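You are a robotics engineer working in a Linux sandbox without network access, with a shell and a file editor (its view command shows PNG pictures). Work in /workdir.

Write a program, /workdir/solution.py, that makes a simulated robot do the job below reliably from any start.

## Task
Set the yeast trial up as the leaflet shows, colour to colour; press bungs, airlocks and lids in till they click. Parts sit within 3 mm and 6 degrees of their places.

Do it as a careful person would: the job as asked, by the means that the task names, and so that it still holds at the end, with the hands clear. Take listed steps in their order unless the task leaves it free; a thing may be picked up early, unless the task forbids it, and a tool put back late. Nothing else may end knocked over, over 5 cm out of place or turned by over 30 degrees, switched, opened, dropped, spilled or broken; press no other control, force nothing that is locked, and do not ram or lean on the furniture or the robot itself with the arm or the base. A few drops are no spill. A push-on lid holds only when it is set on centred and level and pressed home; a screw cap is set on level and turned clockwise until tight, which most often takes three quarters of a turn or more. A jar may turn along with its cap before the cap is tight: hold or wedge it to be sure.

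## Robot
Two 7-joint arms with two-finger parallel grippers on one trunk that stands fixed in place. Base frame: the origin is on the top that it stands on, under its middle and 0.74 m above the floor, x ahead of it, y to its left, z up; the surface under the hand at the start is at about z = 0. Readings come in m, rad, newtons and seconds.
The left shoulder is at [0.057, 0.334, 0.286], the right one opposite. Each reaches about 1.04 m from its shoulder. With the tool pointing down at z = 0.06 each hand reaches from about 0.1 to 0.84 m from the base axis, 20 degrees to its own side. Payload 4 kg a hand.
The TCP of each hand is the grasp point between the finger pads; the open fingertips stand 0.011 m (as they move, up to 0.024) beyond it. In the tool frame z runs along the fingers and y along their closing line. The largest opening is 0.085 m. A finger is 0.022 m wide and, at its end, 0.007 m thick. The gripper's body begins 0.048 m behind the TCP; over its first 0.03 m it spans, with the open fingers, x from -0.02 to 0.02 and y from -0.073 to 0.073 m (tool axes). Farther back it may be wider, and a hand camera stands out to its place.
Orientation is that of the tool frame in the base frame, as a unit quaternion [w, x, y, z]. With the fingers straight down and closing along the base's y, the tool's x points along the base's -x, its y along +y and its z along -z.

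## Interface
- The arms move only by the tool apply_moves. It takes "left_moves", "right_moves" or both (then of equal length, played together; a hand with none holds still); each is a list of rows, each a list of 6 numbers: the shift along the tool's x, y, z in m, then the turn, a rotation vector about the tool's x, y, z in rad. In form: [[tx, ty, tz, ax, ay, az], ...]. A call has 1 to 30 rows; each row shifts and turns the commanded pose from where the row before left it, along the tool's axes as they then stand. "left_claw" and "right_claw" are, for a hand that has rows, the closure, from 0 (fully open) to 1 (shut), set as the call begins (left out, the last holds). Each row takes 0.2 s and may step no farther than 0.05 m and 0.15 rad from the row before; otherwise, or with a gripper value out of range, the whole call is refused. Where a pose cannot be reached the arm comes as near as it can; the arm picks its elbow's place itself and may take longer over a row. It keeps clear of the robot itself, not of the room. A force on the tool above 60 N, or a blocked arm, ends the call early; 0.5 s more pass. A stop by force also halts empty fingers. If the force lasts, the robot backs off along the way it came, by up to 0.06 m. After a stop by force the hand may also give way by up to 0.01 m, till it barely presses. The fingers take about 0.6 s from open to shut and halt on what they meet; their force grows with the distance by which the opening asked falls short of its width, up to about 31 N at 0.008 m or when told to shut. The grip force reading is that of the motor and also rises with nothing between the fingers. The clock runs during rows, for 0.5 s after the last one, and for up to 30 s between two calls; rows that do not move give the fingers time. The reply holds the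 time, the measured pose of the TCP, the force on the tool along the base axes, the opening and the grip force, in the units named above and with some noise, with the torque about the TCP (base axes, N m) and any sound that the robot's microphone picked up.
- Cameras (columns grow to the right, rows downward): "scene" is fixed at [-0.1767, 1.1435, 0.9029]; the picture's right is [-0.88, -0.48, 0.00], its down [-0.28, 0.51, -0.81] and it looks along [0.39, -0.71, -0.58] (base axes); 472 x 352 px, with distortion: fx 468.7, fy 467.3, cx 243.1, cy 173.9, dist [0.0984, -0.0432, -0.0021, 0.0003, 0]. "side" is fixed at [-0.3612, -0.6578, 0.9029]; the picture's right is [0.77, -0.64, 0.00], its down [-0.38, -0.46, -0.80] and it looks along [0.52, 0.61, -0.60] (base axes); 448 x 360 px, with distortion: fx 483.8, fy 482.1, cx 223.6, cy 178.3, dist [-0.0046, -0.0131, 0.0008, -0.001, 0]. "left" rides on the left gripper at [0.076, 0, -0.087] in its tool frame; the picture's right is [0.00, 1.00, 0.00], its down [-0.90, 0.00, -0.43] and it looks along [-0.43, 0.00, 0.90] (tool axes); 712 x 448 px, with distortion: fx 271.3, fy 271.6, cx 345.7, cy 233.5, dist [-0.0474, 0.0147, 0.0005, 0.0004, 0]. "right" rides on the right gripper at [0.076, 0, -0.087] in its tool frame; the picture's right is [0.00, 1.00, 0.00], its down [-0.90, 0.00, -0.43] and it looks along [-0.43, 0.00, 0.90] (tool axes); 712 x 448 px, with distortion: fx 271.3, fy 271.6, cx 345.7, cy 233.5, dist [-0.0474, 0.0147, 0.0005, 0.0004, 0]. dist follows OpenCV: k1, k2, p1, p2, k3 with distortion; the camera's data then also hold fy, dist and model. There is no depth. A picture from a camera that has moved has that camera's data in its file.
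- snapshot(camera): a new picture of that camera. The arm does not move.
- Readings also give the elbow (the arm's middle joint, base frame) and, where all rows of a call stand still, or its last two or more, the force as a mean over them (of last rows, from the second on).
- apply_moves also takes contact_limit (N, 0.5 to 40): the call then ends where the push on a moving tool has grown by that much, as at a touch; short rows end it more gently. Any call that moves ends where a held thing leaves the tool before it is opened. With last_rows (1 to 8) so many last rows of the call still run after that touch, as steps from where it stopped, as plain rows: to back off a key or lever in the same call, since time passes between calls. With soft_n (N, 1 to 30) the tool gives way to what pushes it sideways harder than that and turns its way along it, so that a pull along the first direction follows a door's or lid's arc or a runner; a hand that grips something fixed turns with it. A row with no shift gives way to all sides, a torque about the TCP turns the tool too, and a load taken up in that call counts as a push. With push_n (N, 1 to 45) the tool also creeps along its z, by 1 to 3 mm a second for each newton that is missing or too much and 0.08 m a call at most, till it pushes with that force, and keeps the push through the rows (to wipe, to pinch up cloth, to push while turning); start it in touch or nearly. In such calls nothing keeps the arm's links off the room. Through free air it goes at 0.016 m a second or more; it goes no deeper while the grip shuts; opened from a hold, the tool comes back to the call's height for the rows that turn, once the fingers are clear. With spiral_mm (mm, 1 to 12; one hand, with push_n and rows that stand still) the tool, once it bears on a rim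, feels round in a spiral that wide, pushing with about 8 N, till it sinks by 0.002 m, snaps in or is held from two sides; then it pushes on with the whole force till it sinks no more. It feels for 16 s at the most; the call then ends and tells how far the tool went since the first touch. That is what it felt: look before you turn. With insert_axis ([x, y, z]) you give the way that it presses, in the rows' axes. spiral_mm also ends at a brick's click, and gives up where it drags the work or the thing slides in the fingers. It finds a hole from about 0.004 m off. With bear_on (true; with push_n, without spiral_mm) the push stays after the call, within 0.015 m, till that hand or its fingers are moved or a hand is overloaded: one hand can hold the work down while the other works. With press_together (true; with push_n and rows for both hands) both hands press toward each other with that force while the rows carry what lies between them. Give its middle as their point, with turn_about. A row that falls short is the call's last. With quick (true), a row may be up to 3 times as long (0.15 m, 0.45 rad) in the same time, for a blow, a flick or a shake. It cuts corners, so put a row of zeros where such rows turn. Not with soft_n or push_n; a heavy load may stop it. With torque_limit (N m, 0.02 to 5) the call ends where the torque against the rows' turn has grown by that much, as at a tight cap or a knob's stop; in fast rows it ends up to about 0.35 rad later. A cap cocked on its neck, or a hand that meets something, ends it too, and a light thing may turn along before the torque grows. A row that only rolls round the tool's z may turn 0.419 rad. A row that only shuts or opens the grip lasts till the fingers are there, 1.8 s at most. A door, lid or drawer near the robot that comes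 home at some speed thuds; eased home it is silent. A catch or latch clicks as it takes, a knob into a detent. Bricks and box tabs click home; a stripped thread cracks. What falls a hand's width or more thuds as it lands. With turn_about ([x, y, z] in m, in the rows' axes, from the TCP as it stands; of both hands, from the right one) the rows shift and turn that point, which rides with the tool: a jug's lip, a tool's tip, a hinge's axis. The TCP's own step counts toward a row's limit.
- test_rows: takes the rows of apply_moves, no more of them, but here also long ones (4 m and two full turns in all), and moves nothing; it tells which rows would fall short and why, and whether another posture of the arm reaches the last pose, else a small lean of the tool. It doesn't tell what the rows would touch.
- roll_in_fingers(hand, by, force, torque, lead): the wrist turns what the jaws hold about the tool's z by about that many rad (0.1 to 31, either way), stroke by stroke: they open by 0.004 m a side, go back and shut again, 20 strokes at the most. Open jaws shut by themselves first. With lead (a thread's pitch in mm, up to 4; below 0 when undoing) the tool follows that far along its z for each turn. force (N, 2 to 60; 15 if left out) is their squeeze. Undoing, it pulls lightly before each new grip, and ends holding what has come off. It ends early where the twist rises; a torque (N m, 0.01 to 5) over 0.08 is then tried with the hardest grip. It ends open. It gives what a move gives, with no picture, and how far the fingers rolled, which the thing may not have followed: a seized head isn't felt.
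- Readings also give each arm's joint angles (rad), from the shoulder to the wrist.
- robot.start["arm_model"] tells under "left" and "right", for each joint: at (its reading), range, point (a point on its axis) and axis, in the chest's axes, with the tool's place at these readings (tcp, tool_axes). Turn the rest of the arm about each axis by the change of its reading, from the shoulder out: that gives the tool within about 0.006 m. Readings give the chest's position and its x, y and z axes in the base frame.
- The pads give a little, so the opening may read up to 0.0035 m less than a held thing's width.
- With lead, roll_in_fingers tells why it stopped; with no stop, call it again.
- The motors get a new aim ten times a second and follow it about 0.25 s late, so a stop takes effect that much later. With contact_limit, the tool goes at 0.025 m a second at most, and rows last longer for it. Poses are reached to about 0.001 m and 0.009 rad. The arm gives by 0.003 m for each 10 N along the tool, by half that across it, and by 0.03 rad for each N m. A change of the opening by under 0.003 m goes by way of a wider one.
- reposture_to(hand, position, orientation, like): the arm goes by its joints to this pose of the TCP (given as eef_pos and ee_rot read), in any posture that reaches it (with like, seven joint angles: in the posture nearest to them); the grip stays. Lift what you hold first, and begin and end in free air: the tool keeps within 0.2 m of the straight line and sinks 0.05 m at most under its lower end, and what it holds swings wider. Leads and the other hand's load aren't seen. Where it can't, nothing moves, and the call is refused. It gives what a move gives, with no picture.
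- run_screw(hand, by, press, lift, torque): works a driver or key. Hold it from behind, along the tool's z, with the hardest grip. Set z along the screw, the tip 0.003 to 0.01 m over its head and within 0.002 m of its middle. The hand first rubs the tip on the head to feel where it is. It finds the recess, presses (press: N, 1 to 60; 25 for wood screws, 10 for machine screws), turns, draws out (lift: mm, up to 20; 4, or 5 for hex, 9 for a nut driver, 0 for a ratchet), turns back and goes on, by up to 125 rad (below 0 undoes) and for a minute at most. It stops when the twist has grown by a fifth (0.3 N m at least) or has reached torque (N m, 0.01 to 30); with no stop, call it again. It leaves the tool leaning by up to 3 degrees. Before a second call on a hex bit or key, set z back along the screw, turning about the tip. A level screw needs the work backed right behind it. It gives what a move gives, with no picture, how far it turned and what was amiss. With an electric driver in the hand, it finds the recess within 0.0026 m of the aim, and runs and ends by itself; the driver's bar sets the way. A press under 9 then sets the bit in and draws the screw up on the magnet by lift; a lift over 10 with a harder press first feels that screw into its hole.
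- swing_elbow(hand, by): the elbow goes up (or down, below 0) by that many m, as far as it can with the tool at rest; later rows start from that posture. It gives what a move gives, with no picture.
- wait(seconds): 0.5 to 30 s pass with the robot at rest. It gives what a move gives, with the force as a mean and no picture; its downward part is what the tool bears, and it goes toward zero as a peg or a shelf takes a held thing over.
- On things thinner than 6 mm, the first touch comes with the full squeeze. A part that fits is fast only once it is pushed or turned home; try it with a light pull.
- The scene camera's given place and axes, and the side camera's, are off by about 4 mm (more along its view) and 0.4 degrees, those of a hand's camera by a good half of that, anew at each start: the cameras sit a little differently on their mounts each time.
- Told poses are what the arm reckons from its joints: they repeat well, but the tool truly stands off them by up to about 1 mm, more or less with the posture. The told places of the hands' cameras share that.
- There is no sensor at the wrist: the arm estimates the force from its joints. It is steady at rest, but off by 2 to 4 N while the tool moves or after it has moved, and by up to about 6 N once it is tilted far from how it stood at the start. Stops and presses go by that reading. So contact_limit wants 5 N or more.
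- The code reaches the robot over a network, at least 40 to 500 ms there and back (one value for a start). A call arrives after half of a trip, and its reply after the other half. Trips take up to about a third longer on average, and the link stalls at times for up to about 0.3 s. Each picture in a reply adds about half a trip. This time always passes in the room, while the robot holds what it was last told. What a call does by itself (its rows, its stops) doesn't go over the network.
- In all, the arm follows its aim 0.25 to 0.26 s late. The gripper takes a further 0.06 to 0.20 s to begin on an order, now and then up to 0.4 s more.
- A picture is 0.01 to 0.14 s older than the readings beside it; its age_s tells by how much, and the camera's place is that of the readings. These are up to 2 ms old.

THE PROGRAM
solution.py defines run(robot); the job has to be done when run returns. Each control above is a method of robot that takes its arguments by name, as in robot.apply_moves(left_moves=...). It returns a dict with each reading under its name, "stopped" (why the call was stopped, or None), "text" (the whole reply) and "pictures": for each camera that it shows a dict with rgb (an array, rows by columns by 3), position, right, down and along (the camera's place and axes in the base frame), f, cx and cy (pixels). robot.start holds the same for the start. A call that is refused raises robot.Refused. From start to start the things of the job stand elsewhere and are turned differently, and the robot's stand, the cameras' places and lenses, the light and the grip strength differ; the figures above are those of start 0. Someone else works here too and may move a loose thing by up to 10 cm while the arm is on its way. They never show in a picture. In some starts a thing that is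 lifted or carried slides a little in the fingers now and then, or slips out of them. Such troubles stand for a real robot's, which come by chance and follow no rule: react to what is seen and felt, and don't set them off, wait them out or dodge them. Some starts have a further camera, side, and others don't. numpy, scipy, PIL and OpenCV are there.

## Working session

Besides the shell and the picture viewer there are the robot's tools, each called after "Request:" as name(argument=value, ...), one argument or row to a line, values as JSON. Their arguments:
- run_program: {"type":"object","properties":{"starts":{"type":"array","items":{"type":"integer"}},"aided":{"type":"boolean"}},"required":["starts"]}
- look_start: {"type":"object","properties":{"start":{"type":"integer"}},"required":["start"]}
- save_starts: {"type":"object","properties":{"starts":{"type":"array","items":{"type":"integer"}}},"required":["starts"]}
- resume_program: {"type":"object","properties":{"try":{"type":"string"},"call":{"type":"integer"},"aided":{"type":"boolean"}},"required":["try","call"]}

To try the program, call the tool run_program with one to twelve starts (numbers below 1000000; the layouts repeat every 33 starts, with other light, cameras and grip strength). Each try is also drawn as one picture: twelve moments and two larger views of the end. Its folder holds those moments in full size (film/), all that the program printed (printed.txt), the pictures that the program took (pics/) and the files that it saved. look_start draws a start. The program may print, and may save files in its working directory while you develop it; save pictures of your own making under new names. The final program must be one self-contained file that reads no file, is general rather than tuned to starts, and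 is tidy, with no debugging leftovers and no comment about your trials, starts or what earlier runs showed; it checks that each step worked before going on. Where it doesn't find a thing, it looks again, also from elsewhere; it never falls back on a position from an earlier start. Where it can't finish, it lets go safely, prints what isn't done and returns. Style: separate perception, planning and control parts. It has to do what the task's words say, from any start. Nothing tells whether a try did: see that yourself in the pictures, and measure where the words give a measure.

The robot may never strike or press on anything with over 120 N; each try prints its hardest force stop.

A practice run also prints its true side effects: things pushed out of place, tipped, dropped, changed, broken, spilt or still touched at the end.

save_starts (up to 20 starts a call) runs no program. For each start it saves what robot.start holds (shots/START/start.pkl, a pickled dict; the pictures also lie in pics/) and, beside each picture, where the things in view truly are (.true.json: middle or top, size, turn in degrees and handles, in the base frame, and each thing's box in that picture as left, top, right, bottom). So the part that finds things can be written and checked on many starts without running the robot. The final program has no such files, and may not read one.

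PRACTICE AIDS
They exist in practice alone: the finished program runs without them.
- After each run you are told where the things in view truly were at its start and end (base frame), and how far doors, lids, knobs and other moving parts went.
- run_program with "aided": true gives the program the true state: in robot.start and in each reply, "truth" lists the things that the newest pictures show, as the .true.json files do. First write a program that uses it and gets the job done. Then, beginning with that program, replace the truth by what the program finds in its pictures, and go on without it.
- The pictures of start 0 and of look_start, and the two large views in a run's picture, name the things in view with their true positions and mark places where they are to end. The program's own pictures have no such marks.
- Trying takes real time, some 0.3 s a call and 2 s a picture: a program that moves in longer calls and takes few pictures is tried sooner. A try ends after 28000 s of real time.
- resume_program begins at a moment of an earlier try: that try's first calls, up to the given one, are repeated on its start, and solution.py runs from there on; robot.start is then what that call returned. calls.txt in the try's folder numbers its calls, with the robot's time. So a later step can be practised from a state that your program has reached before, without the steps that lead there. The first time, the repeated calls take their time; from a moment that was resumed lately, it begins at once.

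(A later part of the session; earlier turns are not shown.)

```bash
cd /workdir; cat src/c1_kinematics.py src/c2_planner.py
```

```text
# =============================================================================
# Planning
# =============================================================================


def finger_spheres(opening):
    """Spheres (x, y, z, radius) in the tool frame that stand for the fingers and their links."""
    side, tip = opening / 2, fingertip_reach(opening)
    rows = [(x, side + y, tip, 0) for x in (-0.011, -0.004, 0.004, 0.011) for y in (0, 0.007)]
    rows += [(x, side + y, tip - back, 0) for x in (-0.011, 0.011) for y in (0, 0.012) for back in (0.007, 0.02)]
    rows += [(x, side + 0.007, tip - back, 0.007) for x in (-0.005, 0.005) for back in (0.012, 0.024, 0.036)]
    joint = np.array([0, side + 0.018, tip - 0.053, 0.013])
    knuckle = np.array([0, *(np.interp(opening, (0, 0.048, 0.085), values) for values in
                             ((0.048, 0.054, 0.055), (-0.064, -0.076, -0.087))), 0.014])
    rows += [*np.linspace(joint, knuckle, 3), *((x, side + 0.002, tip - 0.052, 0.01) for x in (-0.01, 0.01))]
    return np.vstack([rows, np.array(rows) * [1, -1, 1, 1]])


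HAND_SPHERES = np.array([
    (0, -0.022, -0.08, 0.022), (0, 0, -0.08, 0.022), (0, 0.022, -0.08, 0.022),                  # palm
    (0, 0, -0.115, 0.042), (0, 0, -0.15, 0.046), (0, 0, -0.19, 0.05), (0, 0, -0.23, 0.05),      # wrist
    (0.082, 0, -0.1, 0.026), (0.05, 0, -0.118, 0.022), (-0.037, 0, -0.1, 0.026),                # camera
    (0.05, -0.022, -0.175, 0.036), (0.05, 0.022, -0.175, 0.036)])


class Arm:
    """Kinematics of one arm.  The methods work on whole batches of postures."""

    LINK_RADIUS = 0.06

    def __init__(self, start, hand):
        model = start["arm_model"][hand]
        chest = np.array(start["chest axes"], float)
        origin = np.array(start["chest position"])
        self.zero = np.array(model["at"])
        self.low, self.high = np.array(model["range"]).T
        self.points = np.array(model["point"]) @ chest + origin
        self.axes = unit(np.array(model["axis"]) @ chest)
        tool_axes = np.array(model["tool_axes"]) @ chest
        self.tool = frame(np.array(model["tcp"]) @ chest + origin, tool_axes[2], tool_axes[0])
        self.skews = np.array([np.cross(np.eye(3), axis) for axis in self.axes])
        self.foot = self.points[0] * [1, 1, 0]
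        self.rest = np.array([0, 0.35, 0, 1.5, 0, 1.3, 0])

    def forward(self, q):
        """Tool poses, and a point on each joint's axis with that axis."""
        change = np.atleast_2d(q) - self.zero
        sin, cos = np.sin(change)[..., None, None], np.cos(change)[..., None, None]
        turns = np.eye(3) + sin * self.skews + (1 - cos) * (self.skews @ self.skews)
        pose = np.tile(np.eye(4), (len(change), 1, 1))
        points, axes = np.empty((2, len(change), 7, 3))
        for i in range(7):
            points[:, i] = pose[:, :3, :3] @ self.points[i] + pose[:, :3, 3]
            axes[:, i] = pose[:, :3, :3] @ self.axes[i]
            pose[:, :3, :3] = pose[:, :3, :3] @ turns[:, i]
            pose[:, :3, 3] = points[:, i] - pose[:, :3, :3] @ self.points[i]
        return pose @ self.tool, points, axes

    def solve(self, q, goals, rounds=6, any_roll=False):
        """Postures near q for these poses, by least joint motion, and which were reached."""
        q = np.array(np.broadcast_to(q, (len(goals), 7)))
        for i in range(rounds + 1):
            pose, points, axes = self.forward(q)
            if any_roll:
                turn = np.cross(pose[:, :3, 2], goals[:, :3, 2])
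                turn = unit(turn) * angle_between(pose[:, :3, 2], goals[:, :3, 2])[:, None]
            else:
                turn = rotation_vector(goals[:, :3, :3] @ np.swapaxes(pose[:, :3, :3], 1, 2))
            error = np.hstack([goals[:, :3, 3] - pose[:, :3, 3], turn])
            if i == rounds or np.all(np.abs(error) < 2e-4):
                break
            rates = np.concatenate([np.cross(axes, pose[:, None, :3, 3] - points), axes], axis=2)
            square = np.swapaxes(rates, 1, 2) @ rates + 0.02 ** 2 * np.eye(6)
            step = (rates @ np.linalg.solve(square, error[..., None]))[..., 0]
            q += step * np.minimum(1, 0.4 / (np.abs(step).max(axis=1, keepdims=True) + 1e-9))
            q[:, :6] = np.clip(q[:, :6], self.low[:6], self.high[:6])
        if any_roll:
            roll = np.arctan2(dot(np.cross(pose[:, :3, 0], goals[:, :3, 0]), axes[:, 6]),
                              dot(pose[:, :3, 0], goals[:, :3, 0]))
            q[:, 6] = (q[:, 6] + roll + np.pi) % (2 * np.pi) - np.pi
        return q, (norm(error) < 0.002) & (self.room(q) > 0.04)

    def posture(self, goals):
        """The elbow-up postures for these poses, and which were reached."""
        return self.solve(self.rest, goals, rounds=20, any_roll=True)

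    def follow(self, q, poses):
        """The postures that one arm passes as it tracks the poses, or None where it can't."""
        postures = []
        for pose in poses:
            q, reached = self.solve(q, pose[None])
            if not reached[0]:
                return None
            postures.append(q[0])
        return np.array(postures)

    def room(self, q):
        """How far the nearest joint is from its limit; a stretched elbow counts as one."""
        return np.minimum(np.minimum(q - self.low, self.high - q).min(axis=-1), q[..., 3] - 0.25)

    def link_centres(self, points):
        """Centres of spheres along the upper arm, the forearm and the wrist."""
        spans = ((1, 3, (0.45, 0.63, 0.82)), (3, 5, (0, 0.2, 0.4, 0.6, 0.8)), (5, 6, (0, 0.35)))
        return np.stack([points[:, a] + share * (points[:, b] - points[:, a])
                         for a, b, shares in spans for share in shares], axis=1)

    def column(self):
        return Solid.rod(self.foot, self.foot + 0.34 * Z, 0.052)

    def solids(self, q):
        """The arm with its hand, as an obstacle."""
        (pose,), (points,), _ = self.forward(q)
        tcp, along = pose[:3, 3], pose[:3, 2]
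        links = [Solid.rod(points[a] - 0.05 * unit(points[b] - points[a]),
                           points[b] + 0.05 * unit(points[b] - points[a]), self.LINK_RADIUS)
                 for a, b in ((1, 3), (3, 5))]
        return links + [Solid.rod(points[5], tcp - 0.1 * along, self.LINK_RADIUS),
                        Solid.box(pose, (-0.06, -0.078, -0.21), (0.105, 0.078, -0.045)),
                        Solid.box(pose, (-0.02, -0.075, -0.05), (0.02, 0.075, 0.026))]


@dataclass
class Holds:
    """The ways to grip one kind of part, as poses of the tool in the part's frame."""
    poses: np.ndarray
    widths: np.ndarray
    costs: np.ndarray          # for carrying the part at all
    fitting_costs: np.ndarray  # on top of that, for fitting it into its place
    shut: np.ndarray           # spheres of the fingers as they hold it
    open: np.ndarray           # and as they just clear it


# For each kind: heights of the pads' lowest corner on the part, and the tool's best tilt
# from the part's axis.  At a positive tilt the camera is on the side of the part's foot.
GRIP_HEIGHTS = {"bottle": (0.116, 0.050), "bung": (0.019, 0.011, 0.004), "airlock": (0.047, 0.060, 0.034, -0.005),
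                "bell": (0.025, 0.016, 0.009), "lid": (0.0025, -0.004)}
BEST_TILT = {"bottle": 0, "bung": 0, "airlock": 45, "bell": 0, "lid": 0}
PAD_WIDTH, PAD_LENGTH = 0.022, 0.037
FINGER_SLACK = 0.0045
DEBUG=0


@functools.cache
def holds_for(kind):
    shape, rows = SHAPES[kind], []
    along = np.arange(0.0005, shape.length, 0.001)
    tilts = [sign * tilt for tilt in (15, 30, 45, 60, 75, 90, 110, 130) for sign in (1, -1)]
    for degrees, low, beside in itertools.product([0] + tilts, GRIP_HEIGHTS[kind], (0, 0.0035, 0.007)):
        tilt = np.radians(abs(degrees))
        x, z = np.array([np.cos(tilt), 0, -np.sin(tilt)]), np.array([-np.sin(tilt), 0, -np.cos(tilt)])
        corner = (beside + np.interp(abs(degrees), (0, 45, 90, 130), (0.011, 0, -0.009, 0.003))) * X + low * Z
        tips = corner - PAD_WIDTH / 2 * x
        offsets = along[:, None] * Z - tips
        touched = along[(np.abs(offsets @ x) < PAD_WIDTH / 2) & (np.abs(offsets @ z + PAD_LENGTH / 2) < PAD_LENGTH / 2)]
        if len(touched) < 7:
            continue
        width = 2 * np.interp(touched, shape.heights[1:-1], shape.radii[1:-1]).max()
        pose = frame(tips - fingertip_reach(width) * z, z, x * (1 if degrees >= 0 else -1))
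        if clearance(transform(pose, HAND_SPHERES[:, :3]), HAND_SPHERES[:, 3], shape.solids(np.eye(4))) < 0.006:
            continue
        cost = 0.15 * max(0, 10 - len(touched)) + 40 * beside + 0.002 * abs(degrees) + 0.1 * (degrees < 0)
        fitting = (abs(degrees - BEST_TILT[kind]) / 60) ** 2 + 0.5 * (degrees < 0)
        if kind == "airlock" and degrees < 30:
            fitting += 3    # its stem would be out of the camera's sight
        rows.append((pose, width, cost, fitting, finger_spheres(width), finger_spheres(width + 2 * FINGER_SLACK)))
    return Holds(*(np.array(column) for column in zip(*rows)))


@dataclass
class Transfer:
    """One carry: the tool poses at which a hand takes a part and lets go of it."""
    hand: str
    take: np.ndarray
    leave: np.ndarray
    goal: np.ndarray    # the part's pose as it is let go
    width: float
    cost: float
    final: bool


class Planner:
    """Finds grips, viewpoints and ways for the arms that keep clear of everything known."""

    HOVER, LIFT = 0.09, 0.008
    SPINS = spins(24)

    def __init__(self, arms, scene):
        self.arms, self.scene = arms, scene

    # ---- clearance

    def surroundings(self, hand, but=(), other_joints=None):
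        """Solids around a hand; the other arm counts as parked unless its joints are given."""
        other = other_hand(hand)
        if other_joints is None:
            other_joints = self.parking(other)[1]
        return (self.scene.solids(but) + CAMERA_POST + [self.arms[other].column()]
                + self.arms[other].solids(other_joints))

    def arm_gap(self, hand, q, solids):
        arm = self.arms[hand]
        return clearance(arm.link_centres(arm.forward(q)[1]), arm.LINK_RADIUS, solids)

    def hand_gap(self, hand, poses, spheres, solids, enough=0.03):
        return clearance(transform(poses, spheres[..., :3]), spheres[..., 3],
                         solids + [self.arms[hand].column()], enough)

    def gap(self, hand, q, spheres, solids):
        """Clearance of the whole arm with the spheres that ride on its tool."""
        poses = self.arms[hand].forward(q)[0]
        return np.minimum(self.hand_gap(hand, poses, spheres, solids), self.arm_gap(hand, q, solids))

    # ---- ways

    @functools.cache
    def parking(self, hand):
        side = np.sign(self.arms[hand].foot[1])
        pose = frame(self.arms[hand].foot + [0.24, side * 0.31, 0.37], -Z, X + side * Y)
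        return pose, self.arms[hand].posture(pose[None])[0][0]

    def joint_line(self, hand, start, end, step):
        """Postures from start to end, so close that the tool moves by a step or a row's turn."""
        poses = self.arms[hand].forward(np.linspace(start, end, 25))[0]
        distance, angle = separation(poses[:-1], poses[1:])
        return np.linspace(start, end, 2 + int(24 * max(distance.max() / step, angle.max() / (3.3 * step))))

    def route(self, hand, start, goal, spheres, solids):
        """The shortest clear chain of postures from the joints at the start to the goal pose."""
        arm = self.arms[hand]
        here = arm.forward(start)[0][0]
        stops = [goal]
        for pose in (here, goal):
            upright = frame(pose[:3, 3], -Z, pose[:3, 0] - pose[:3, 2] * pose[2, 0])
            stops += [shifted(pose, rise * Z) for rise in (0.05, 0.11, 0.19, 0.29) if pose[2, 3] + rise < 0.52]
            stops += [backed(pose, 0.06), shifted(pose, [-0.1, 0, 0.12]),
                      shifted(upright, max(0.05, 0.38 - pose[2, 3]) * Z),
                      frame(arm.foot * [1, 0.6, 0] + [0.27, 0, 0.43], -Z, upright[:3, 0])]
        stops = np.array(stops)
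        postures, reached = arm.posture(stops)
        if not reached[0]:
            return None
        stops, postures = np.concatenate([[here], stops[reached]]), np.vstack([start, postures[reached]])
        gaps = self.gap(hand, postures, spheres, solids)
        margins = np.minimum(0.02, gaps - 0.003)
        usable = [k for k in range(1, len(stops)) if k == 1 or gaps[k] > min(0.02, gaps[:2].min())]
        queue, done = [(0.0, [0])], set()
        while queue:
            length, chain = heapq.heappop(queue)
            last = chain[-1]
            if last in done:
                continue
            if len(chain) > 1:
                ends = chain[-2:]
                path = self.joint_line(hand, *postures[ends], 0.015)
                ease = np.minimum(1, np.arange(len(path)) / 4)
                needed = np.minimum(margins[ends[0]] + ease * (0.02 - margins[ends[0]]),
                                    margins[last] + ease[::-1] * (0.02 - margins[last]))
                if np.any(self.gap(hand, path, spheres, solids) < np.minimum(needed, margins[ends].min() + 0.008)):
                    continue
            if last == 1:
                return [(stops[k], postures[k]) for k in chain[1:]]
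            done.add(last)
            for k in set(usable) - done:
                distance, angle = separation(stops[last], stops[k])
                step = 0.05 + max(distance, 0.15 * np.abs(postures[k] - postures[last]).max())
                heapq.heappush(queue, (length + step, chain + [k]))
        return None

    def viewpoint(self, hand, start, eyes, target, spheres, solids):
        """Of the tool poses that look at the target from one of the eyes, a near and clear one
        that has the picture's long side along the table."""
        eyes = np.atleast_2d(eyes)
        cameras = (frame(eyes, target - eyes)[:, None] @ spins(12)).reshape(-1, 4, 4)
        poses = turned(cameras, 0.25 * cameras[:, :3, 0], cameras[:, :3, 3]) @ invert(CAMERA_MOUNT)
        postures, reached = self.arms[hand].posture(poses)
        costs = (0.3 * np.abs(postures - start).max(axis=1) + poses[:, 2, 2] - 3 * np.abs(poses[:, 1, 1])
                 + 0.5 * np.repeat(np.arange(len(eyes)), 12) / len(eyes))
        reached &= (self.gap(hand, postures, spheres, solids) > 0.025) & (self.arms[hand].room(postures) > 0.15)
        return poses[reached][costs[reached].argmin()] if reached.any() else None

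    def step_aside(self, hand, tool, spheres, solids):
        """A clear pose nearby from which the camera looks past the held part at what is under it."""
        camera = (tool @ CAMERA_MOUNT)[:3, 3] - tool[:3, 3]
        for share in (1, 0.6):
            pose = shifted(tool, share * (-0.05 * unit(camera * [1, 1, 0]) + 0.015 * Z))
            postures, reached = self.arms[hand].posture(line(tool, pose, 0.02))
            if reached.all() and self.arms[hand].room(postures).min() > 0.1 and self.gap(hand, postures, spheres, solids).min() > 0.012:
                return pose
        return None

    # ---- grips

    def access(self, hand, part, pose, wanted=True, final=False, but=()):
        """For each hold, the cost and the tool pose of its best use on the part at this pose:
        to come up to it with open fingers and carry it off, or the other way round."""
        holds, arm = holds_for(part.kind), self.arms[hand]
        stack = self.scene.stack(pose[:3, 3]) if final else []
        ground, board, *others = self.surroundings(hand, (part, *but, *stack))
        bearing = [ground, board] + [solid for below in stack for solid in below.solids()]
        solids = bearing + others
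        pose = frame(pose[:3, 3], pose[:3, 2], Z + 0.01 * X)
        index = np.flatnonzero(np.broadcast_to(wanted, holds.costs.shape))
        tools = ((pose @ self.SPINS) @ holds.poses[index, None]).reshape(-1, 4, 4)
        index = np.repeat(index, len(self.SPINS))
        costs = 1.5 * np.abs(tools[:, 2, 1]) + 0.5 * (1 + tools[:, 2, 2]) ** 2

        def require(margins, comfort=1e-9):
            nonlocal index, tools, costs
            keep = margins > 0
            if DEBUG: print(hand,len(keep),keep.sum(),margins.max(initial=-9).round(4))
            costs = costs + 1.5 * (1 - ramp(margins, 0, comfort)) ** 2
            index, tools, costs = index[keep], tools[keep], costs[keep]

        def margin(poses, fingers):
            return np.minimum(self.hand_gap(hand, poses, fingers[index], others, 0.012) - 0.002,
                              0.5 * (self.hand_gap(hand, poses, HAND_SPHERES, solids) - 0.005)).min(axis=0)

        require(0.55 - np.maximum(tools[:, 2, 2], np.abs(tools[:, 2, 1])))
        require(self.hand_gap(hand, tools, holds.shut[index], bearing, 0.003) - 0.0012)
        require(margin(tools[None], holds.open))
        require(margin(np.stack([backed(tools, back) for back in (0, 0.015, 0.03, 0.06, self.HOVER)]), holds.open), 0.009)
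        way_out = margin(np.stack([shifted(tools, rise * Z) for rise in (0.015, 0.035, 0.06)]), holds.shut)
        if not final:
            slanting = np.stack([backed(shifted(tools, self.LIFT * Z), back) for back in (0, 0.02, 0.04, 0.07)])
            carried = self.hand_gap(hand, slanting @ invert(tools), part.shape.spheres(pose), others, 0.012).min(axis=0)
            way_out = np.maximum(way_out, np.minimum(margin(slanting, holds.shut), carried - 0.002))
        require(way_out, 0.004)
        for back, rise in ((0, 0), (self.HOVER, 0), (0, 0.06)):
            if len(index):
                postures, reached = arm.posture(shifted(backed(tools, back), rise * Z))
                margins = np.minimum(10 * (self.arm_gap(hand, postures, solids) - 0.008), arm.room(postures) - 0.12)
                costs = costs + 0.01 * np.square(postures[:, 6])
                require(np.where(reached, margins, -1), 0.15)
        best_costs, best_tools = np.full(len(holds.costs), np.inf), np.zeros((len(holds.costs), 4, 4))
        order = np.argsort(-costs)
        best_costs[index[order]], best_tools[index[order]] = costs[order], tools[order]
        return best_costs, best_tools

    def takes(self, part, pose, but=()):
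        """For each hand, what it costs to take the part with each hold, and the tool poses."""
        holds = holds_for(part.kind)
        options = {}
        for hand in HANDS:
            costs, tools = self.access(hand, part, pose, but=but)
            if part.kind == "bottle":    # it would swing in a grip far to the side of its middle
                lever = norm((tools[:, :3, 3] - transform(pose, 0.055 * Z[None]))[:, :2])
                costs = np.where(lever > 0.035, np.inf, costs)
            options[hand] = costs + holds.costs, tools
        return options

    def carry(self, part, takes, goal, final):
        """The cheapest way to bring the part to the goal in one grip, or None."""
        holds, best = holds_for(part.kind), None
        for hand, (costs, tools) in takes.items():
            if np.isfinite(costs).any():
                leave_costs, leaves = self.access(hand, part, goal, np.isfinite(costs), final)
                total = costs + leave_costs + final * holds.fitting_costs
                k = total.argmin()
                if np.isfinite(total[k]) and (best is None or total[k] < best.cost):
                    best = Transfer(hand, tools[k], leaves[k], leaves[k] @ invert(holds.poses[k]),
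                                    holds.widths[k], total[k], final)
        return best

    def free_spots(self, part):
        """Points on the board with room around them, the best first."""
        bench = self.scene.bench
        low, high = np.array(bench.BOARD)
        points = transform(bench.pose, grid(low + 0.04, high - 0.035, 0.015).reshape(-1, 3))
        fixed = [bench.holder, *bench.sockets, *bench.stand, *CAMERA_POST, *(arm.column() for arm in self.arms.values())]
        loose = [solid for other in self.scene.parts if other is not part for solid in other.solids()]
        room = np.minimum(clearance((points + 0.03 * Z)[:, None], 0, loose, 0.075),
                          clearance((points + 0.03 * Z)[:, None], 0, fixed, 0.11) - 0.035)
        scores = room - 0.08 * norm(points - bench.pose[:3, 3] + 0.12 * X)
        scores[room < part.shape.radius + 0.02] = -np.inf
        spots = []
        while np.isfinite(scores.max()) and len(spots) < 4:
            spots.append(points[scores.argmax()])
            scores[norm(points - spots[-1]) < 0.11] = -np.inf
        return spots

    def put_down(self, part, takes, onward, good_enough):
        """The best way to set the part down in the open, or None; onward(pose) is the cost
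        of what then remains to be done with it."""
        bench, best, least = self.scene.bench, None, np.inf
        for lying in (False, True)[part.kind == "airlock":]:
            for spot in self.free_spots(part):
                for yaw in (-np.pi / 2, np.pi / 2, np.pi, 0) if lying else (None,):
                    goal = resting_poses(part.kind, bench, spot[None], yaw if yaw is None else np.array([yaw]))[0]
                    if lying and clearance(part.shape.spheres(goal)[:, :3], 0,
                                           self.scene.solids((part,))[2:]) < 0.012:
                        continue
                    transfer = self.carry(part, takes, goal, False)
                    if transfer and transfer.cost < least:
                        transfer.cost += onward(goal) + 2 * (lying and part.kind != "airlock")
                        if transfer.cost < least:
                            best, least = transfer, transfer.cost
                        if least < good_enough:
                            return best
            if best:
                break
        return best

    def unload(self, hand, part, held, width):
        """A way to set down the part in the hand, by the known hold that is most like its own."""
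        holds, own = holds_for(part.kind), invert(held)
        unlike = (norm(holds.poses[:, 2, :3] - own[2, :3]) + 30 * np.abs(holds.poses[:, 2, 3] - own[2, 3]))
        costs = np.where(unlike <= np.sort(unlike)[3], unlike, np.inf)
        return self.put_down(part, {hand: (costs, holds.poses)}, lambda pose: 0, 3)

    def next_transfer(self, part, seat):
        """The next carry toward the part's seat: straight there, or to a better place first."""
        takes = self.takes(part, part.pose)
        direct = self.carry(part, takes, seat, True)
        unavoidable = min(costs.min() for costs, _ in takes.values())
        if not np.isfinite(unavoidable) or (direct and direct.cost < unavoidable + 2.5):
            return direct

        def onward(pose):
            transfer = self.carry(part, self.takes(part, pose), seat, True)
            return 1.5 + transfer.cost if transfer else 20.0
        staged = self.put_down(part, takes, onward, unavoidable + 3)
        return staged if staged and (direct is None or staged.cost < direct.cost) else direct

    def take_cost(self, part, pose, but=()):
        return min(costs.min() for costs, _ in self.takes(part, pose, but).values())

    def widest_opening(self, hand, part, tool, width, stack=()):
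        """How far the fingers may open around the part at this tool pose and on the way to it."""
        solids = self.surroundings(hand, (part, *stack))[2:]
        floor = self.scene.solids()[:2]
        way = np.array([backed(tool, back) for back in (0, 0.015, 0.03, 0.06, self.HOVER)])
        for slack in (0.012, 0.009, 0.0065):
            fingers = finger_spheres(min(FULL_OPENING, width + 2 * slack))
            if self.hand_gap(hand, way, fingers, solids).min() > 0.006 and self.hand_gap(hand, tool, fingers, floor) > 0.002:
                return min(FULL_OPENING, width + 2 * slack)
        return width + 2 * FINGER_SLACK

    def way_out(self, hand, part, pose, tool, width):
        """The tool poses by which a part at this pose is lifted clear: straight up if there is room."""
        solids = self.surroundings(hand, (part,))[2:]
        spheres = np.vstack([HAND_SPHERES, finger_spheres(width), part.shape.spheres(invert(tool) @ pose)])
        lifted = shifted(tool, self.LIFT * Z)
        ways = [np.array([shifted(tool, rise * Z) for rise in (self.LIFT, 0.02, 0.04, 0.06)]),
                np.array([backed(lifted, back) for back in (0, 0.02, 0.045, 0.07)])]
        return max(ways, key=lambda way: self.hand_gap(hand, way[1:], spheres, solids, 0.008).min())
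```

Request:
run_program(
  starts=[6,1],
  aided=true,
)

```text
start 6: the program ran to its end; ended at 298 s after 160 calls; force stops 0; side effects: none; picture: runs/012_start6/film.png
truly, at the start (base frame, m): red-labelled trial bottle middle [0.201, 0.409, 0.08], turned -87.0 degrees; airlock bell middle [0.128, 0.189, 0.03], turned -53.0 degrees; yellow-labelled trial bottle middle [0.293, 0.473, 0.08], turned 156.0 degrees; airlock bell middle [0.368, -0.182, 0.03], turned 61.0 degrees; blue-labelled trial bottle middle [0.239, 0.198, 0.08], turned 8.0 degrees; airlock bell middle [0.195, -0.116, 0.03], turned 65.0 degrees; red bung middle [0.378, 0.402, 0.027], turned -70.0 degrees; red-footed airlock middle [0.471, -0.164, 0.044], turned 136.0 degrees; red airlock lid middle [0.446, -0.105, 0.019], turned -11.0 degrees; yellow bung middle [0.173, 0.135, 0.027], turned 154.0 degrees; yellow-footed airlock middle [0.446, -0.239, 0.028], turned 125.0 degrees; yellow airlock lid middle [0.402, -0.298, 0.019], turned -109.0 degrees; blue bung middle [0.322, 0.39, 0.027], turned -105.0 degrees; blue-footed airlock middle [0.287, -0.086, 0.028], turned 127.0 degrees; blue airlock lid middle [0.184, -0.025, 0.019], turned 38.0 degrees; yeast trial leaflet middle [0.587, 0.13, 0.233], turned -90.0 degrees
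truly, at the end (base frame, m): red-labelled trial bottle middle [0.349, 0.221, 0.088], turned -152.0 degrees; airlock bell middle [0.128, 0.189, 0.03], turned -53.0 degrees; yellow-labelled trial bottle middle [0.349, 0.129, 0.088], turned 84.0 degrees; airlock bell middle [0.368, -0.182, 0.03], turned 61.0 degrees; blue-labelled trial bottle middle [0.239, 0.198, 0.08], turned 8.0 degrees; airlock bell middle [0.195, -0.116, 0.03], turned 65.0 degrees; red bung middle [0.378, 0.402, 0.027], turned -70.0 degrees; red-footed airlock middle [0.471, -0.164, 0.044], turned 136.0 degrees; red airlock lid middle [0.446, -0.105, 0.019], turned -11.0 degrees; yellow bung middle [0.173, 0.135, 0.027], turned 154.0 degrees; yellow-footed airlock middle [0.449, -0.242, 0.028], turned 124.0 degrees; yellow airlock lid middle [0.402, -0.298, 0.019], turned -109.0 degrees; blue bung middle [0.322, 0.39, 0.027], turned -105.0 degrees; blue-footed airlock middle [0.289, -0.088, 0.028], turned 127.0 degrees; blue airlock lid middle [0.184, -0.025, 0.019], turned 38.0 degrees
truly, parts that move: door lever turns from 0 (shut) to 40 (open) degrees: -0 at the start, -0 to -0 on the way, -0 at the end
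Giving up: the bottle for the blue bottle won't go in.
Not done: blue bottle, red bung, yellow bung, blue bung, red airlock, yellow airlock, blue airlock, red bell, yellow bell, blue bell, red lid, yellow lid, blue lid
wall425 cpu41 ['a part has been moved@44', 'a part has been moved@109', 'a part has been moved@120', 'the arm was stopped on its way@153', 'the arm was stopped on its way@154', 'the arm was stopped on its way@155', 'the arm was stopped on its way@156', 'the arm was stopped on its way@157', 'the arm was stopped on its way@158', 'the arm was stopped on its way@159']

start 1: the program ran to its end; ended at 162 s after 92 calls; force stops 0; side effects: none; picture: runs/012_start1/film.png
truly, at the start (base frame, m): red-labelled trial bottle middle [0.488, 0.268, 0.068], turned 103.0 degrees; airlock bell middle [0.476, -0.523, 0.018], turned -33.0 degrees; yellow-labelled trial bottle middle [0.256, 0.133, 0.08], turned 82.0 degrees; airlock bell middle [0.275, -0.371, 0.03], turned 47.0 degrees; blue-labelled trial bottle middle [0.168, 0.102, 0.08], turned 105.0 degrees; airlock bell middle [0.439, -0.317, 0.03], turned -28.0 degrees; red bung middle [0.27, 0.015, 0.027], turned 9.0 degrees; red-footed airlock middle [0.344, -0.354, 0.028], turned -128.0 degrees; red airlock lid middle [0.231, -0.201, 0.019], turned 52.0 degrees; yellow bung middle [0.283, 0.273, 0.027], turned -99.0 degrees; yellow-footed airlock middle [0.197, -0.141, 0.028], turned 23.0 degrees; yellow airlock lid middle [0.433, -0.417, 0.019], turned -53.0 degrees; blue bung middle [0.39, 0.35, 0.015], turned 123.0 degrees; blue-footed airlock middle [0.209, -0.528, 0.028], turned 170.0 degrees; blue airlock lid middle [0.171, -0.293, 0.019], turned 50.0 degrees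; yeast trial leaflet middle [0.584, -0.127, 0.233], turned -88.0 degrees
truly, at the end (base frame, m): red-labelled trial bottle middle [0.351, -0.028, 0.088], turned 56.0 degrees; airlock bell middle [0.476, -0.523, 0.018], turned -33.0 degrees; yellow-labelled trial bottle middle [0.349, -0.12, 0.088], turned 66.0 degrees; airlock bell middle [0.275, -0.371, 0.03], turned 47.0 degrees; blue-labelled trial bottle middle [0.168, 0.102, 0.08], turned 105.0 degrees; airlock bell middle [0.439, -0.317, 0.03], turned -28.0 degrees; red bung middle [0.27, 0.015, 0.027], turned 9.0 degrees; red-footed airlock middle [0.346, -0.352, 0.028], turned -128.0 degrees; red airlock lid middle [0.231, -0.201, 0.019], turned 52.0 degrees; yellow bung middle [0.283, 0.273, 0.027], turned -99.0 degrees; yellow-footed airlock middle [0.199, -0.14, 0.028], turned 23.0 degrees; yellow airlock lid middle [0.433, -0.417, 0.019], turned -53.0 degrees; blue bung middle [0.39, 0.35, 0.015], turned 123.0 degrees; blue-footed airlock middle [0.211, -0.528, 0.028], turned 170.0 degrees; blue airlock lid middle [0.171, -0.293, 0.019], turned 50.0 degrees; door lever middle [0.722, 0.661, 0.281], turned to -0.0 degrees (shut 0.0, open 40.0)
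truly, parts that move: door lever turns from 0 (shut) to 40 (open) degrees: -0 at the start, -0 to -0 on the way, -0 at the end
Giving up: the bottle for the blue bottle won't go in.
Not done: blue bottle, red bung, yellow bung, blue bung, red airlock, yellow airlock, blue airlock, red bell, yellow bell, blue bell, red lid, yellow lid, blue lid
wall235 cpu30 ['the arm was stopped on its way@85', 'the arm was stopped on its way@86', 'the arm was stopped on its way@87', 'the arm was stopped on its way@88', 'the arm was stopped on its way@89', 'the arm was stopped on its way@90', 'the arm was stopped on its way@91']
```

```bash
cd /workdir; cut -c1-900 runs/012_start6/log.txt; echo; cut -c1-900 runs/012_start1/log.txt; tail -12 runs/012_start1/calls.txt | cut -c1-400
```

```text
   4.2 #2   STOPPED apply_moves stopped in row 4 (right hand): the arm was blocked; the commanded pose is now the measured one
   5.8 #3   STOPPED apply_moves stopped in row 3 (right hand): the arm was blocked; the commanded pose is now the measured one
  16.2 #6   reposture right True
  22.0 #11   reposture right True
  22.8 #13 mount right 4 [-1.9, 1.2, 2.3] [0.39 0.55]
  40.8 #21   reposture left True
  44.6 #25 mount left 5 [-0.5, 1.9, 4.6] [0.36 0.53]
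  56.5 #26   reposture left True
  57.4 #28 discover 10 ['r-bottle err[-0.5, -0.7, -0.6] tilt0/0 m0.89 s0.56', 'b-bottle err[-0.5, -0.3, -0.5] tilt0/0 m0.63 s0.61', 'y-airlock err[0.6, 0.7, -0.1] tilt90/90 m0.93 s0.64', 'b-airlock err[0.1, -0.2, 0.0] tilt90/90 m0.85 s0.62', 'r-airlock err[0.4, 0.9, -0.1] tilt0/0 m0.62 s0.54', 'r-lid err[0.1, 0.9, -0.6] tilt0/0 m0.88 s0.70', 'y-lid err[0.4, 0.4, -0.5] tilt0/0 m0.94 s0.69', 'b-lid err[-0.1, -0.6, -0.4] tilt0/0 m0.77 s0.70', 'y-bung err[-0.2, -0.5, -0.0] tilt0/0 m0.89 s0.82', 'r-bung err[0.1, -0.6, 0.0] tilt0/0 m0.88 s0.69', 'b-bung err[-0.1, -0.6, 0.0] tilt0/0 m0.79 s0.63', '--bell err[-13.4, -29.6, -20.2] tilt90/0 m0.90 s0.33'] MISSING [('bottle', ['yellow']), ('bell', [None, None])]
  76.9 #34 discover 6 ['--bell err[142.9, 280.6, -0.0] tilt0/0 m0.88 s0.35', '--bell err[152.7, 319.4, 1.5] tilt12/0 m0.86 s0.63'] MISSING [('bottle', ['yellow'])]
  84.6 #35   reposture left True
  91.0 #38   reposture left True
  93.8 #42 discover 6 ['y-bottle err[0.2, -0.5, -0.5] tilt0/0 m0.66 s0.62'] MISSING []
  93.8 #42 bench [349.5, 129.9, 0.0] ('red', 'yellow', 'blue')
  93.8 #42 == y-bottle left FIT yellow c0.0 phi-0 h140 lean0 w32 [293.2, 472.5, 79.5] cpu15
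  98.7 #44   VANISHED ['--bellerr[152.7, 319.4, 1.5] tilt12/0']
  98.7 #44   refit y-bottle True err[0.0, -0.3, -0.5] tilt0/0
  98.7 #44 SETBACK a part has been moved ['--bell']
 106.0 #47   reposture left True
 109.4 #51 discover 3 [] MISSING [('bell', [None])]
 113.0 #52   reposture left True
 117.0 #55   reposture left True
 120.6 #59 discover 6 [] MISSING [('bell', [None])]
 131.0 #62   reposture left True
 134.0 #66 discover 6 [] MISSING [('bell', [None])]
 139.1 #67   reposture left True
 155.4 #72   reposture left True
 156.3 #74 discover 6 [] MISSING [('bell', [None])]
 160.9 #75   reposture left True
 166.2 #78   reposture left True
 167.0 #80 discover 5 ['--bell err[-12.0, 59.0, -17.9] tilt90/0 m0.61 s0.34'] MISSING []
 167.0 #80 == y-bottle left FIT yellow c0.0 phi0 h140 lean0 w32 [293.0, 472.7, 79.5] cpu21
 171.9 #82   refit y-bottle True err[-0.0, -0.0, -0.5] tilt0/0
 173.6 #84   refit y-bottle True err[0.0, 0.0, -0.5] tilt0/0
 178.2 #87   grip 32.5
 179.7 #89   hand y-bottle s0.60 d [0.6, -0.1, 0.7] 0.3deg err[0.6, 0.3, -0.4] tilt0/0
 183.0 #91   hand y-bottle s0.57 d [-0.0, -0.2, 0.1] 0.0deg err[-0.4, -0.6, -0.9] tilt0/0
 184.5 #93   hand y-bottle s0.57 d [-0.0, 0.2, -0.3] -0.2deg err[0.4, -0.2, -1.4] tilt0/0
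 184.5 #93   holder s0.31 [349.6, 129.6, 1.0]
 185.8 #95   hand y-bottle s0.56 d [0.1, -0.2, 0.4] 0.2deg err[-0.4, -0.2, -1.2] tilt0/0
 185.8 #95   holder s0.32 [349.5, 129.6, 1.5]
 190.8 #100   steady [0.2, 0.3, 0.4]
 196.5 #103   pressed h -2.1 lag [1.3] [[-2.0, 2.0, 1.0]]
 197.4 #104   insert y-bottle True off [-0.6, 0.4, -2.1] F [-2.0, 1.0, -2.0]
 200.1 #107   stack y-bottle 1 s0.59 top [349.0, 129.1, 154.9] err[-0.2, 0.3, -0.6] tilt0/0
 200.1 #107 == r-bottle left FIT red c0.3 phi30 h142 lean30 w32 [200.5, 408.3, 79.4] cpu25
 204.9 #109   VANISHED ['--bellerr[142.9, 280.6, -0.0] tilt0/0']
 204.9 #109   refit r-bottle True err[-0.4, -0.6, -0.6] tilt0/0
 204.9 #109 SETBACK a part has been moved ['--bell']
 213.5 #112   reposture left True
 216.4 #116 discover 3 ['--bell err[44.3, 194.3, -8.2] tilt90/0 m0.64 s0.33'] MISSING []
 216.4 #116 == r-bottle left FIT red c0.3 phi30 h142 lean30 w32 [200.6, 408.4, 79.4] cpu27
 221.5 #118   refit r-bottle True err[-0.4, -0.4, -0.7] tilt0/0
 223.3 #120   VANISHED ['--bellerr[-12.0, 59.0, -17.9] tilt90/0']
 223.3 #120   refit r-bottle True err[-0.1, -0.4, -0.6] tilt0/0
 223.3 #120 SETBACK a part has been moved ['--bell']
 233.2 #121   reposture left True
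 240.0 #124   reposture left True
 244.5 #128 discover 3 ['--bell err[-0.3, -0.2, 0.0] tilt0/0 m0.91 s0.60'] MISSING []
 244.5 #128 == r-bottle left FIT red c0.3 phi30 h142 lean30 w32 [200.9, 408.6, 79.4] cpu30
 250.0 #130   refit r-bottle True err[-0.2, -0.2, -0.6] tilt0/0
 251.9 #132   refit r-bottle True err[-0.2, -0.3, -0.7] tilt0/0
 256.5 #135   grip 32.8
 257.9 #137   hand r-bottle s0.62 d [0.1, -0.5, 0.1] -0.1deg err[0.1, -0.1, -0.1] tilt0/0
 260.7 #139   hand r-bottle s0.58 d [0.2, -0.0, -0.1] 0.2deg err[0.4, -0.4, -0.6] tilt0/0
 262.0 #141   hand r-bottle s0.62 d [-0.1, -0.1, 0.2] -0.1deg err[0.2, 0.3, -0.4] tilt0/0
 262.0 #141   holder s0.28 [349.6, 131.2, -0.0]
 263.3 #143   hand r-bottle s0.59 d [0.1, 0.0, -0.0] 0.1deg err[0.0, 0.5, -0.5] tilt0/0
 263.3 #143   holder s0.26 [348.7, 132.0, 0.0]
 264.9 #144   steady [0.0, -0.3, -0.2]
 270.6 #147   pressed h -0.3 lag [2.5] [[-2.0, 0.0, 3.0]]
 271.5 #148   insert r-bottle True off [-0.2, -0.6, -0.2] F [-3.0, 0.0, -1.0]
 274.2 #151   stack r-bottle 1 s0.75 top [349.7, 220.7, 154.4] err[0.0, 0.0, -1.1] tilt1/0
 274.2 #151 == b-bottle right FIT blue c0.0 phi0 h140 lean0 w32 [238.5, 197.7, 79.5] cpu32
 280.0 #153   STOPPED apply_moves stopped in row 7 (right hand): the arm was blocked (hand on something outside); the commanded pose is now the measured one
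 282.0 #153 SETBACK the arm was stopped on its way []
 282.0 #153 == b-bottle right FIT blue c0.0 phi0 h140 lean0 w32 [238.5, 197.7, 79.5] cpu34
 282.0 #154   STOPPED apply_moves stopped in row 3 (right hand): the arm was blocked (hand on something outside); the commanded pose is now the measured one
 284.4 #154 SETBACK the arm was stopped on its way []
 284.4 #154 == b-bottle right FIT blue c0.0 phi0 h140 lean0 w32 [238.5, 197.7, 79.5] cpu35
 284.4 #155   STOPPED apply_moves stopped in row 3 (right hand): the arm was blocked (hand on something outside); the commanded pose is now the measured one
 286.8 #155 SETBACK the arm was stopped on its way []
 286.8 #155 == b-bottle right FIT blue c0.0 phi0 h140 lean0 w32 [238.5, 197.7, 79.5] cpu36
 286.8 #156   STOPPED apply_moves stopped in row 2 (right hand): the arm was blocked (hand on something outside); the commanded pose is now the measured one
 289.1 #156 SETBACK the arm was stopped on its way []
 289.1 #156 == b-bottle right FIT blue c0.0 phi0 h140 lean0 w32 [238.5, 197.7, 79.5] cpu38
 289.1 #157   STOPPED apply_moves stopped in row 3 (right hand): the arm was blocked (hand on something outside); the commanded pose is now the measured one
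 291.5 #157 SETBACK the arm was stopped on its way []
 291.5 #157 == b-bottle right FIT blue c0.0 phi0 h140 lean0 w32 [238.5, 197.7, 79.5] cpu39
 291.5 #158   STOPPED apply_moves stopped in row 3 (right hand): the arm was blocked (hand on something outside); the commanded pose is now the measured one
 294.0 #158 SETBACK the arm was stopped on its way []
 294.0 #158 == b-bottle right FIT blue c0.0 phi0 h140 lean0 w32 [238.5, 197.7, 79.5] cpu40
 294.0 #159   STOPPED apply_moves stopped in row 3 (right hand): the arm was blocked (hand on something outside); the commanded pose is now the measured one
 296.3 #159 SETBACK the arm was stopped on its way []

   7.7 #1   reposture left True
  23.5 #8   reposture right True
  28.4 #14 mount right 6 [0.9, -1.0, 0.4] [0.32 0.5 ]
  35.3 #15   reposture right True
  40.9 #16   reposture left True
  49.7 #23   reposture left True
  53.4 #27 mount left 5 [0.1, 1.9, -2.0] [0.33 0.48]
  59.7 #29 discover 12 ['r-bottle err[0.5, -0.1, -0.4] tilt0/0 m0.94 s0.60', 'b-bottle err[-0.2, -0.4, -0.5] tilt0/0 m0.89 s0.59', 'y-bottle err[0.1, -0.0, -0.6] tilt0/0 m0.86 s0.62', 'y-airlock err[-0.6, 0.2, -0.0] tilt90/90 m0.92 s0.65', 'r-airlock err[0.5, 0.1, -0.0] tilt90/90 m0.90 s0.66', 'b-airlock err[0.2, -0.1, -0.1] tilt90/90 m0.83 s0.57', 'y-lid err[0.5, 0.5, -0.6] tilt0/0 m0.95 s0.68', 'r-lid err[-0.1, -0.0, -0.5] tilt0/0 m0.89 s0.66', 'b-lid err[-0.1, -0.1, -0.5] tilt0/0 m0.82 s0.70', 'y-bung err[0.3, -0.1, -0.0] tilt0/0 m0.91 s0.70', 'r-bung err[0.2, 0.2, -0.0] tilt0/0 m0.87 s0.75', 'b-bung err[0.7, -0.3, 0.0] tilt0/0 m0.82 s0.72', '--bell err[0.3, 0.3, -0.0] tilt0/0 m0.91 s0.82', '--bell err[0.1, 0.4, -0.0] tilt0/0 m0.91 s0.73', '--bell err[-0.2, -0.1, -0.1] tilt0/0 m0.89 s0.65'] MISSING []
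  59.7 #29 bench [350.4, -120.0, 0.0] ('red', 'yellow', 'blue')
  59.7 #29 == y-bottle left FIT yellow c0.0 phi-0 h140 lean0 w32 [256.1, 133.0, 79.4] cpu13
  75.0 #31   refit y-bottle True err[0.5, -0.1, -0.6] tilt0/0
  76.7 #33   refit y-bottle True err[0.7, -0.5, -0.5] tilt0/0
  81.2 #36   grip 32.8
  82.6 #38   hand y-bottle s0.64 d [0.1, 0.2, 0.7] 0.3deg err[0.2, -0.3, -0.5] tilt0/0
  85.0 #40   hand y-bottle s0.59 d [0.0, -0.1, 0.1] 0.0deg err[0.7, 0.1, -0.2] tilt0/0
  86.1 #42   hand y-bottle s0.58 d [0.1, -0.0, 0.1] 0.1deg err[0.1, -0.2, -0.4] tilt0/0
  86.1 #42   holder s0.27 [349.7, -120.3, 0.4]
  87.4 #44   hand y-bottle s0.61 d [-0.0, -0.0, -0.1] -0.1deg err[0.1, -0.4, -0.9] tilt0/0
  87.4 #44   holder s0.27 [349.8, -120.6, 1.0]
  91.9 #49   steady [-0.1, 0.2, 0.2]
  97.6 #52   pressed h -1.5 lag [2.1] [[1.0, -2.0, -2.0]]
  98.4 #53   insert y-bottle True off [0.3, 0.4, -1.0] F [4.0, -1.0, -4.0]
 100.9 #56   stack y-bottle 1 s0.60 top [349.5, -120.4, 155.1] err[0.6, -0.2, -0.4] tilt0/0
 100.9 #56 == r-bottle left FIT red c0.0 phi0 h140 lean0 w32 [488.5, 267.9, 67.6] cpu15
 105.5 #58   refit r-bottle True err[0.5, 0.0, -0.5] tilt0/0
 107.0 #60   refit r-bottle True err[0.9, -0.2, -0.6] tilt0/0
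 112.0 #63   grip 32.8
 113.3 #65   hand r-bottle s0.60 d [0.2, 0.3, 0.6] 0.3deg err[0.2, -0.3, -0.4] tilt0/0
 117.0 #67   hand r-bottle s0.59 d [-0.0, -0.1, -0.1] -0.1deg err[0.3, -0.5, -0.4] tilt0/0
 118.1 #69   hand r-bottle s0.60 d [0.0, -0.1, 0.4] 0.1deg err[0.6, 0.0, -1.1] tilt0/0
 118.1 #69   holder s0.28 [349.1, -118.3, -0.3]
 119.3 #71   hand r-bottle s0.61 d [-0.0, 0.0, -0.3] -0.2deg err[-0.2, -0.8, -0.5] tilt0/0
 119.3 #71   holder s0.23 [350.4, -120.0, 0.0]
 123.7 #76   steady [0.1, 1.1, -0.1]
 129.3 #79   pressed h -0.4 lag [3.3] [[1.0, -2.0, 1.0]]
 130.1 #80   insert r-bottle True off [-0.2, 0.7, 0.1] F [3.0, -1.0, -5.0]
 132.7 #83   stack r-bottle 1 s0.57 top [351.0, -29.1, 155.4] err[-0.1, -0.8, -0.1] tilt0/0
 132.7 #83 == b-bottle right FIT blue c0.0 phi-0 h140 lean0 w32 [167.8, 101.6, 79.5] cpu18
 140.3 #85   STOPPED apply_moves stopped in row 7 (right hand): the arm was blocked; the commanded pose is now the measured one
 142.2 #85 SETBACK the arm was stopped on its way []
 142.2 #85 == b-bottle right FIT blue c0.0 phi-0 h140 lean0 w32 [167.8, 101.6, 79.5] cpu20
 142.2 #86   STOPPED apply_moves stopped in row 2 (right hand): the arm was blocked (hand on something outside); the commanded pose is now the measured one
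 145.0 #86 SETBACK the arm was stopped on its way []
 145.0 #86 == b-bottle right FIT blue c0.0 phi-0 h140 lean0 w32 [167.8, 101.6, 79.5] cpu22
 145.0 #87   STOPPED apply_moves stopped in row 2 (right hand): the arm was blocked (hand on something outside); the commanded pose is now the measured one
 147.8 #87 SETBACK the arm was stopped on its way []
 147.8 #87 == b-bottle right FIT blue c0.0 phi-0 h140 lean0 w32 [167.8, 101.6, 79.5] cpu24
 147.8 #88   STOPPED apply_moves stopped in row 2 (right hand): the arm was blocked (hand on something outside); the commanded pose is now the measured one
 151.0 #88 SETBACK the arm was stopped on its way []
 151.0 #88 == b-bottle right FIT blue c0.0 phi-0 h140 lean0 w32 [167.8, 101.6, 79.5] cpu26
 151.0 #89   STOPPED apply_moves stopped in row 2 (right hand): the arm was blocked (hand on something outside); the commanded pose is now the measured one
 153.8 #89 SETBACK the arm was stopped on its way []
 153.8 #89 == b-bottle right FIT blue c0.0 phi-0 h140 lean0 w32 [167.8, 101.6, 79.5] cpu28
 153.8 #90   STOPPED apply_moves stopped in row 2 (right hand): the arm was blocked; the commanded pose is now the measured one
 156.9 #90 SETBACK the arm was stopped on its way []
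 156.9 #90 == b-bottle right FIT blue c0.0 phi-0 h140 lean0 w32 [167.8, 101.6, 79.5] cpu30
 156.9 #91   STOPPED apply_moves stopped in row 2 (right hand): the arm was blocked; the commanded pose is now the measured one
 159.7 #91 SETBACK the arm was stopped on its way []
81 131.2 s apply_moves
82 132.7 s apply_moves
83 132.7 s snapshot
84 140.3 s apply_moves
85 142.2 s apply_moves
86 145.0 s apply_moves
87 147.8 s apply_moves
88 151.0 s apply_moves
89 153.8 s apply_moves
90 156.9 s apply_moves
91 159.7 s apply_moves
92 162.1 s apply_moves
```

View /workdir/runs/012_start6/film.png

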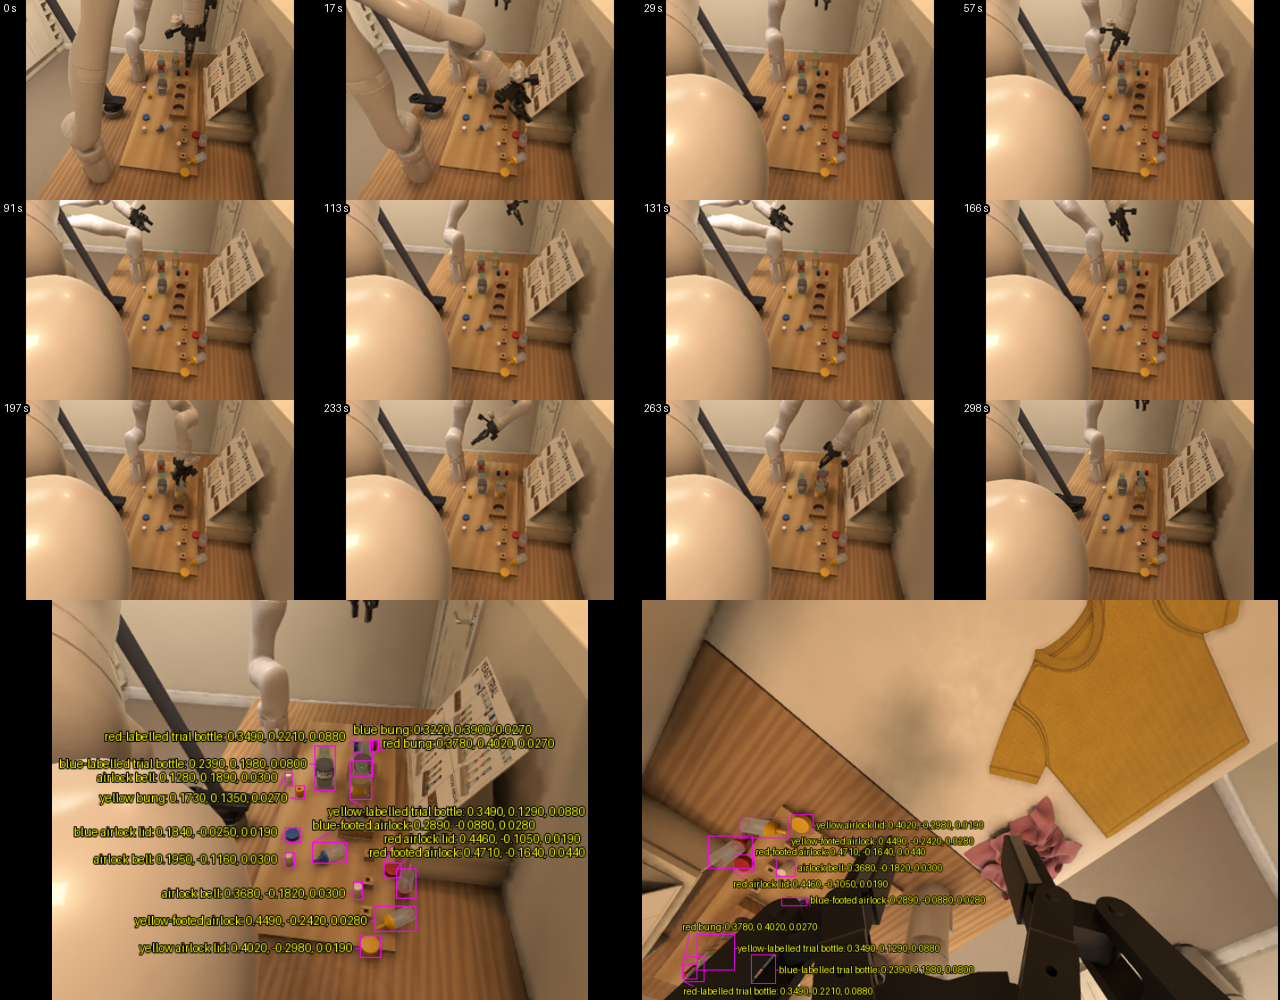

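```bash
cd /workdir; ls runs/012_start6 runs/012_start6/film runs/012_start1/film; tail -3 runs/012_start6/printed.txt; sed -n 1,6p runs/012_start6/calls.txt
```

```text
runs/012_start1/film:
00_0s.png
01_14s.png
02_29s.png
03_41s.png
04_53s.png
05_75s.png
06_90s.png
07_101s.png
08_113s.png
09_128s.png
10_148s.png
11_162s.png

runs/012_start6:
calls.txt
film
film.png
log.txt
pics
printed.txt
shots.pkl
solution.py

runs/012_start6/film:
00_0s.png
01_17s.png
02_29s.png
03_57s.png
04_91s.png
05_113s.png
06_131s.png
07_166s.png
08_197s.png
09_233s.png
10_263s.png
11_298s.png
Giving up: the bottle for the blue bottle won't go in.
Not done: blue bottle, red bung, yellow bung, blue bung, red airlock, yellow airlock, blue airlock, red bell, yellow bell, blue bell, red lid, yellow lid, blue lid
wall425 cpu41 ['a part has been moved@44', 'a part has been moved@109', 'a part has been moved@120', 'the arm was stopped on its way@153', 'the arm was stopped on its way@154', 'the arm was stopped on its way@155', 'the arm was stopped on its way@156', 'the arm was stopped on its way@157', 'the arm was stopped on its way@158', 'the arm was stopped on its way@159']
1 4.2 s apply_moves
2 5.8 s apply_moves
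3 7.0 s apply_moves
4 12.1 s apply_moves
5 12.2 s snapshot
6 16.2 s reposture_to
```

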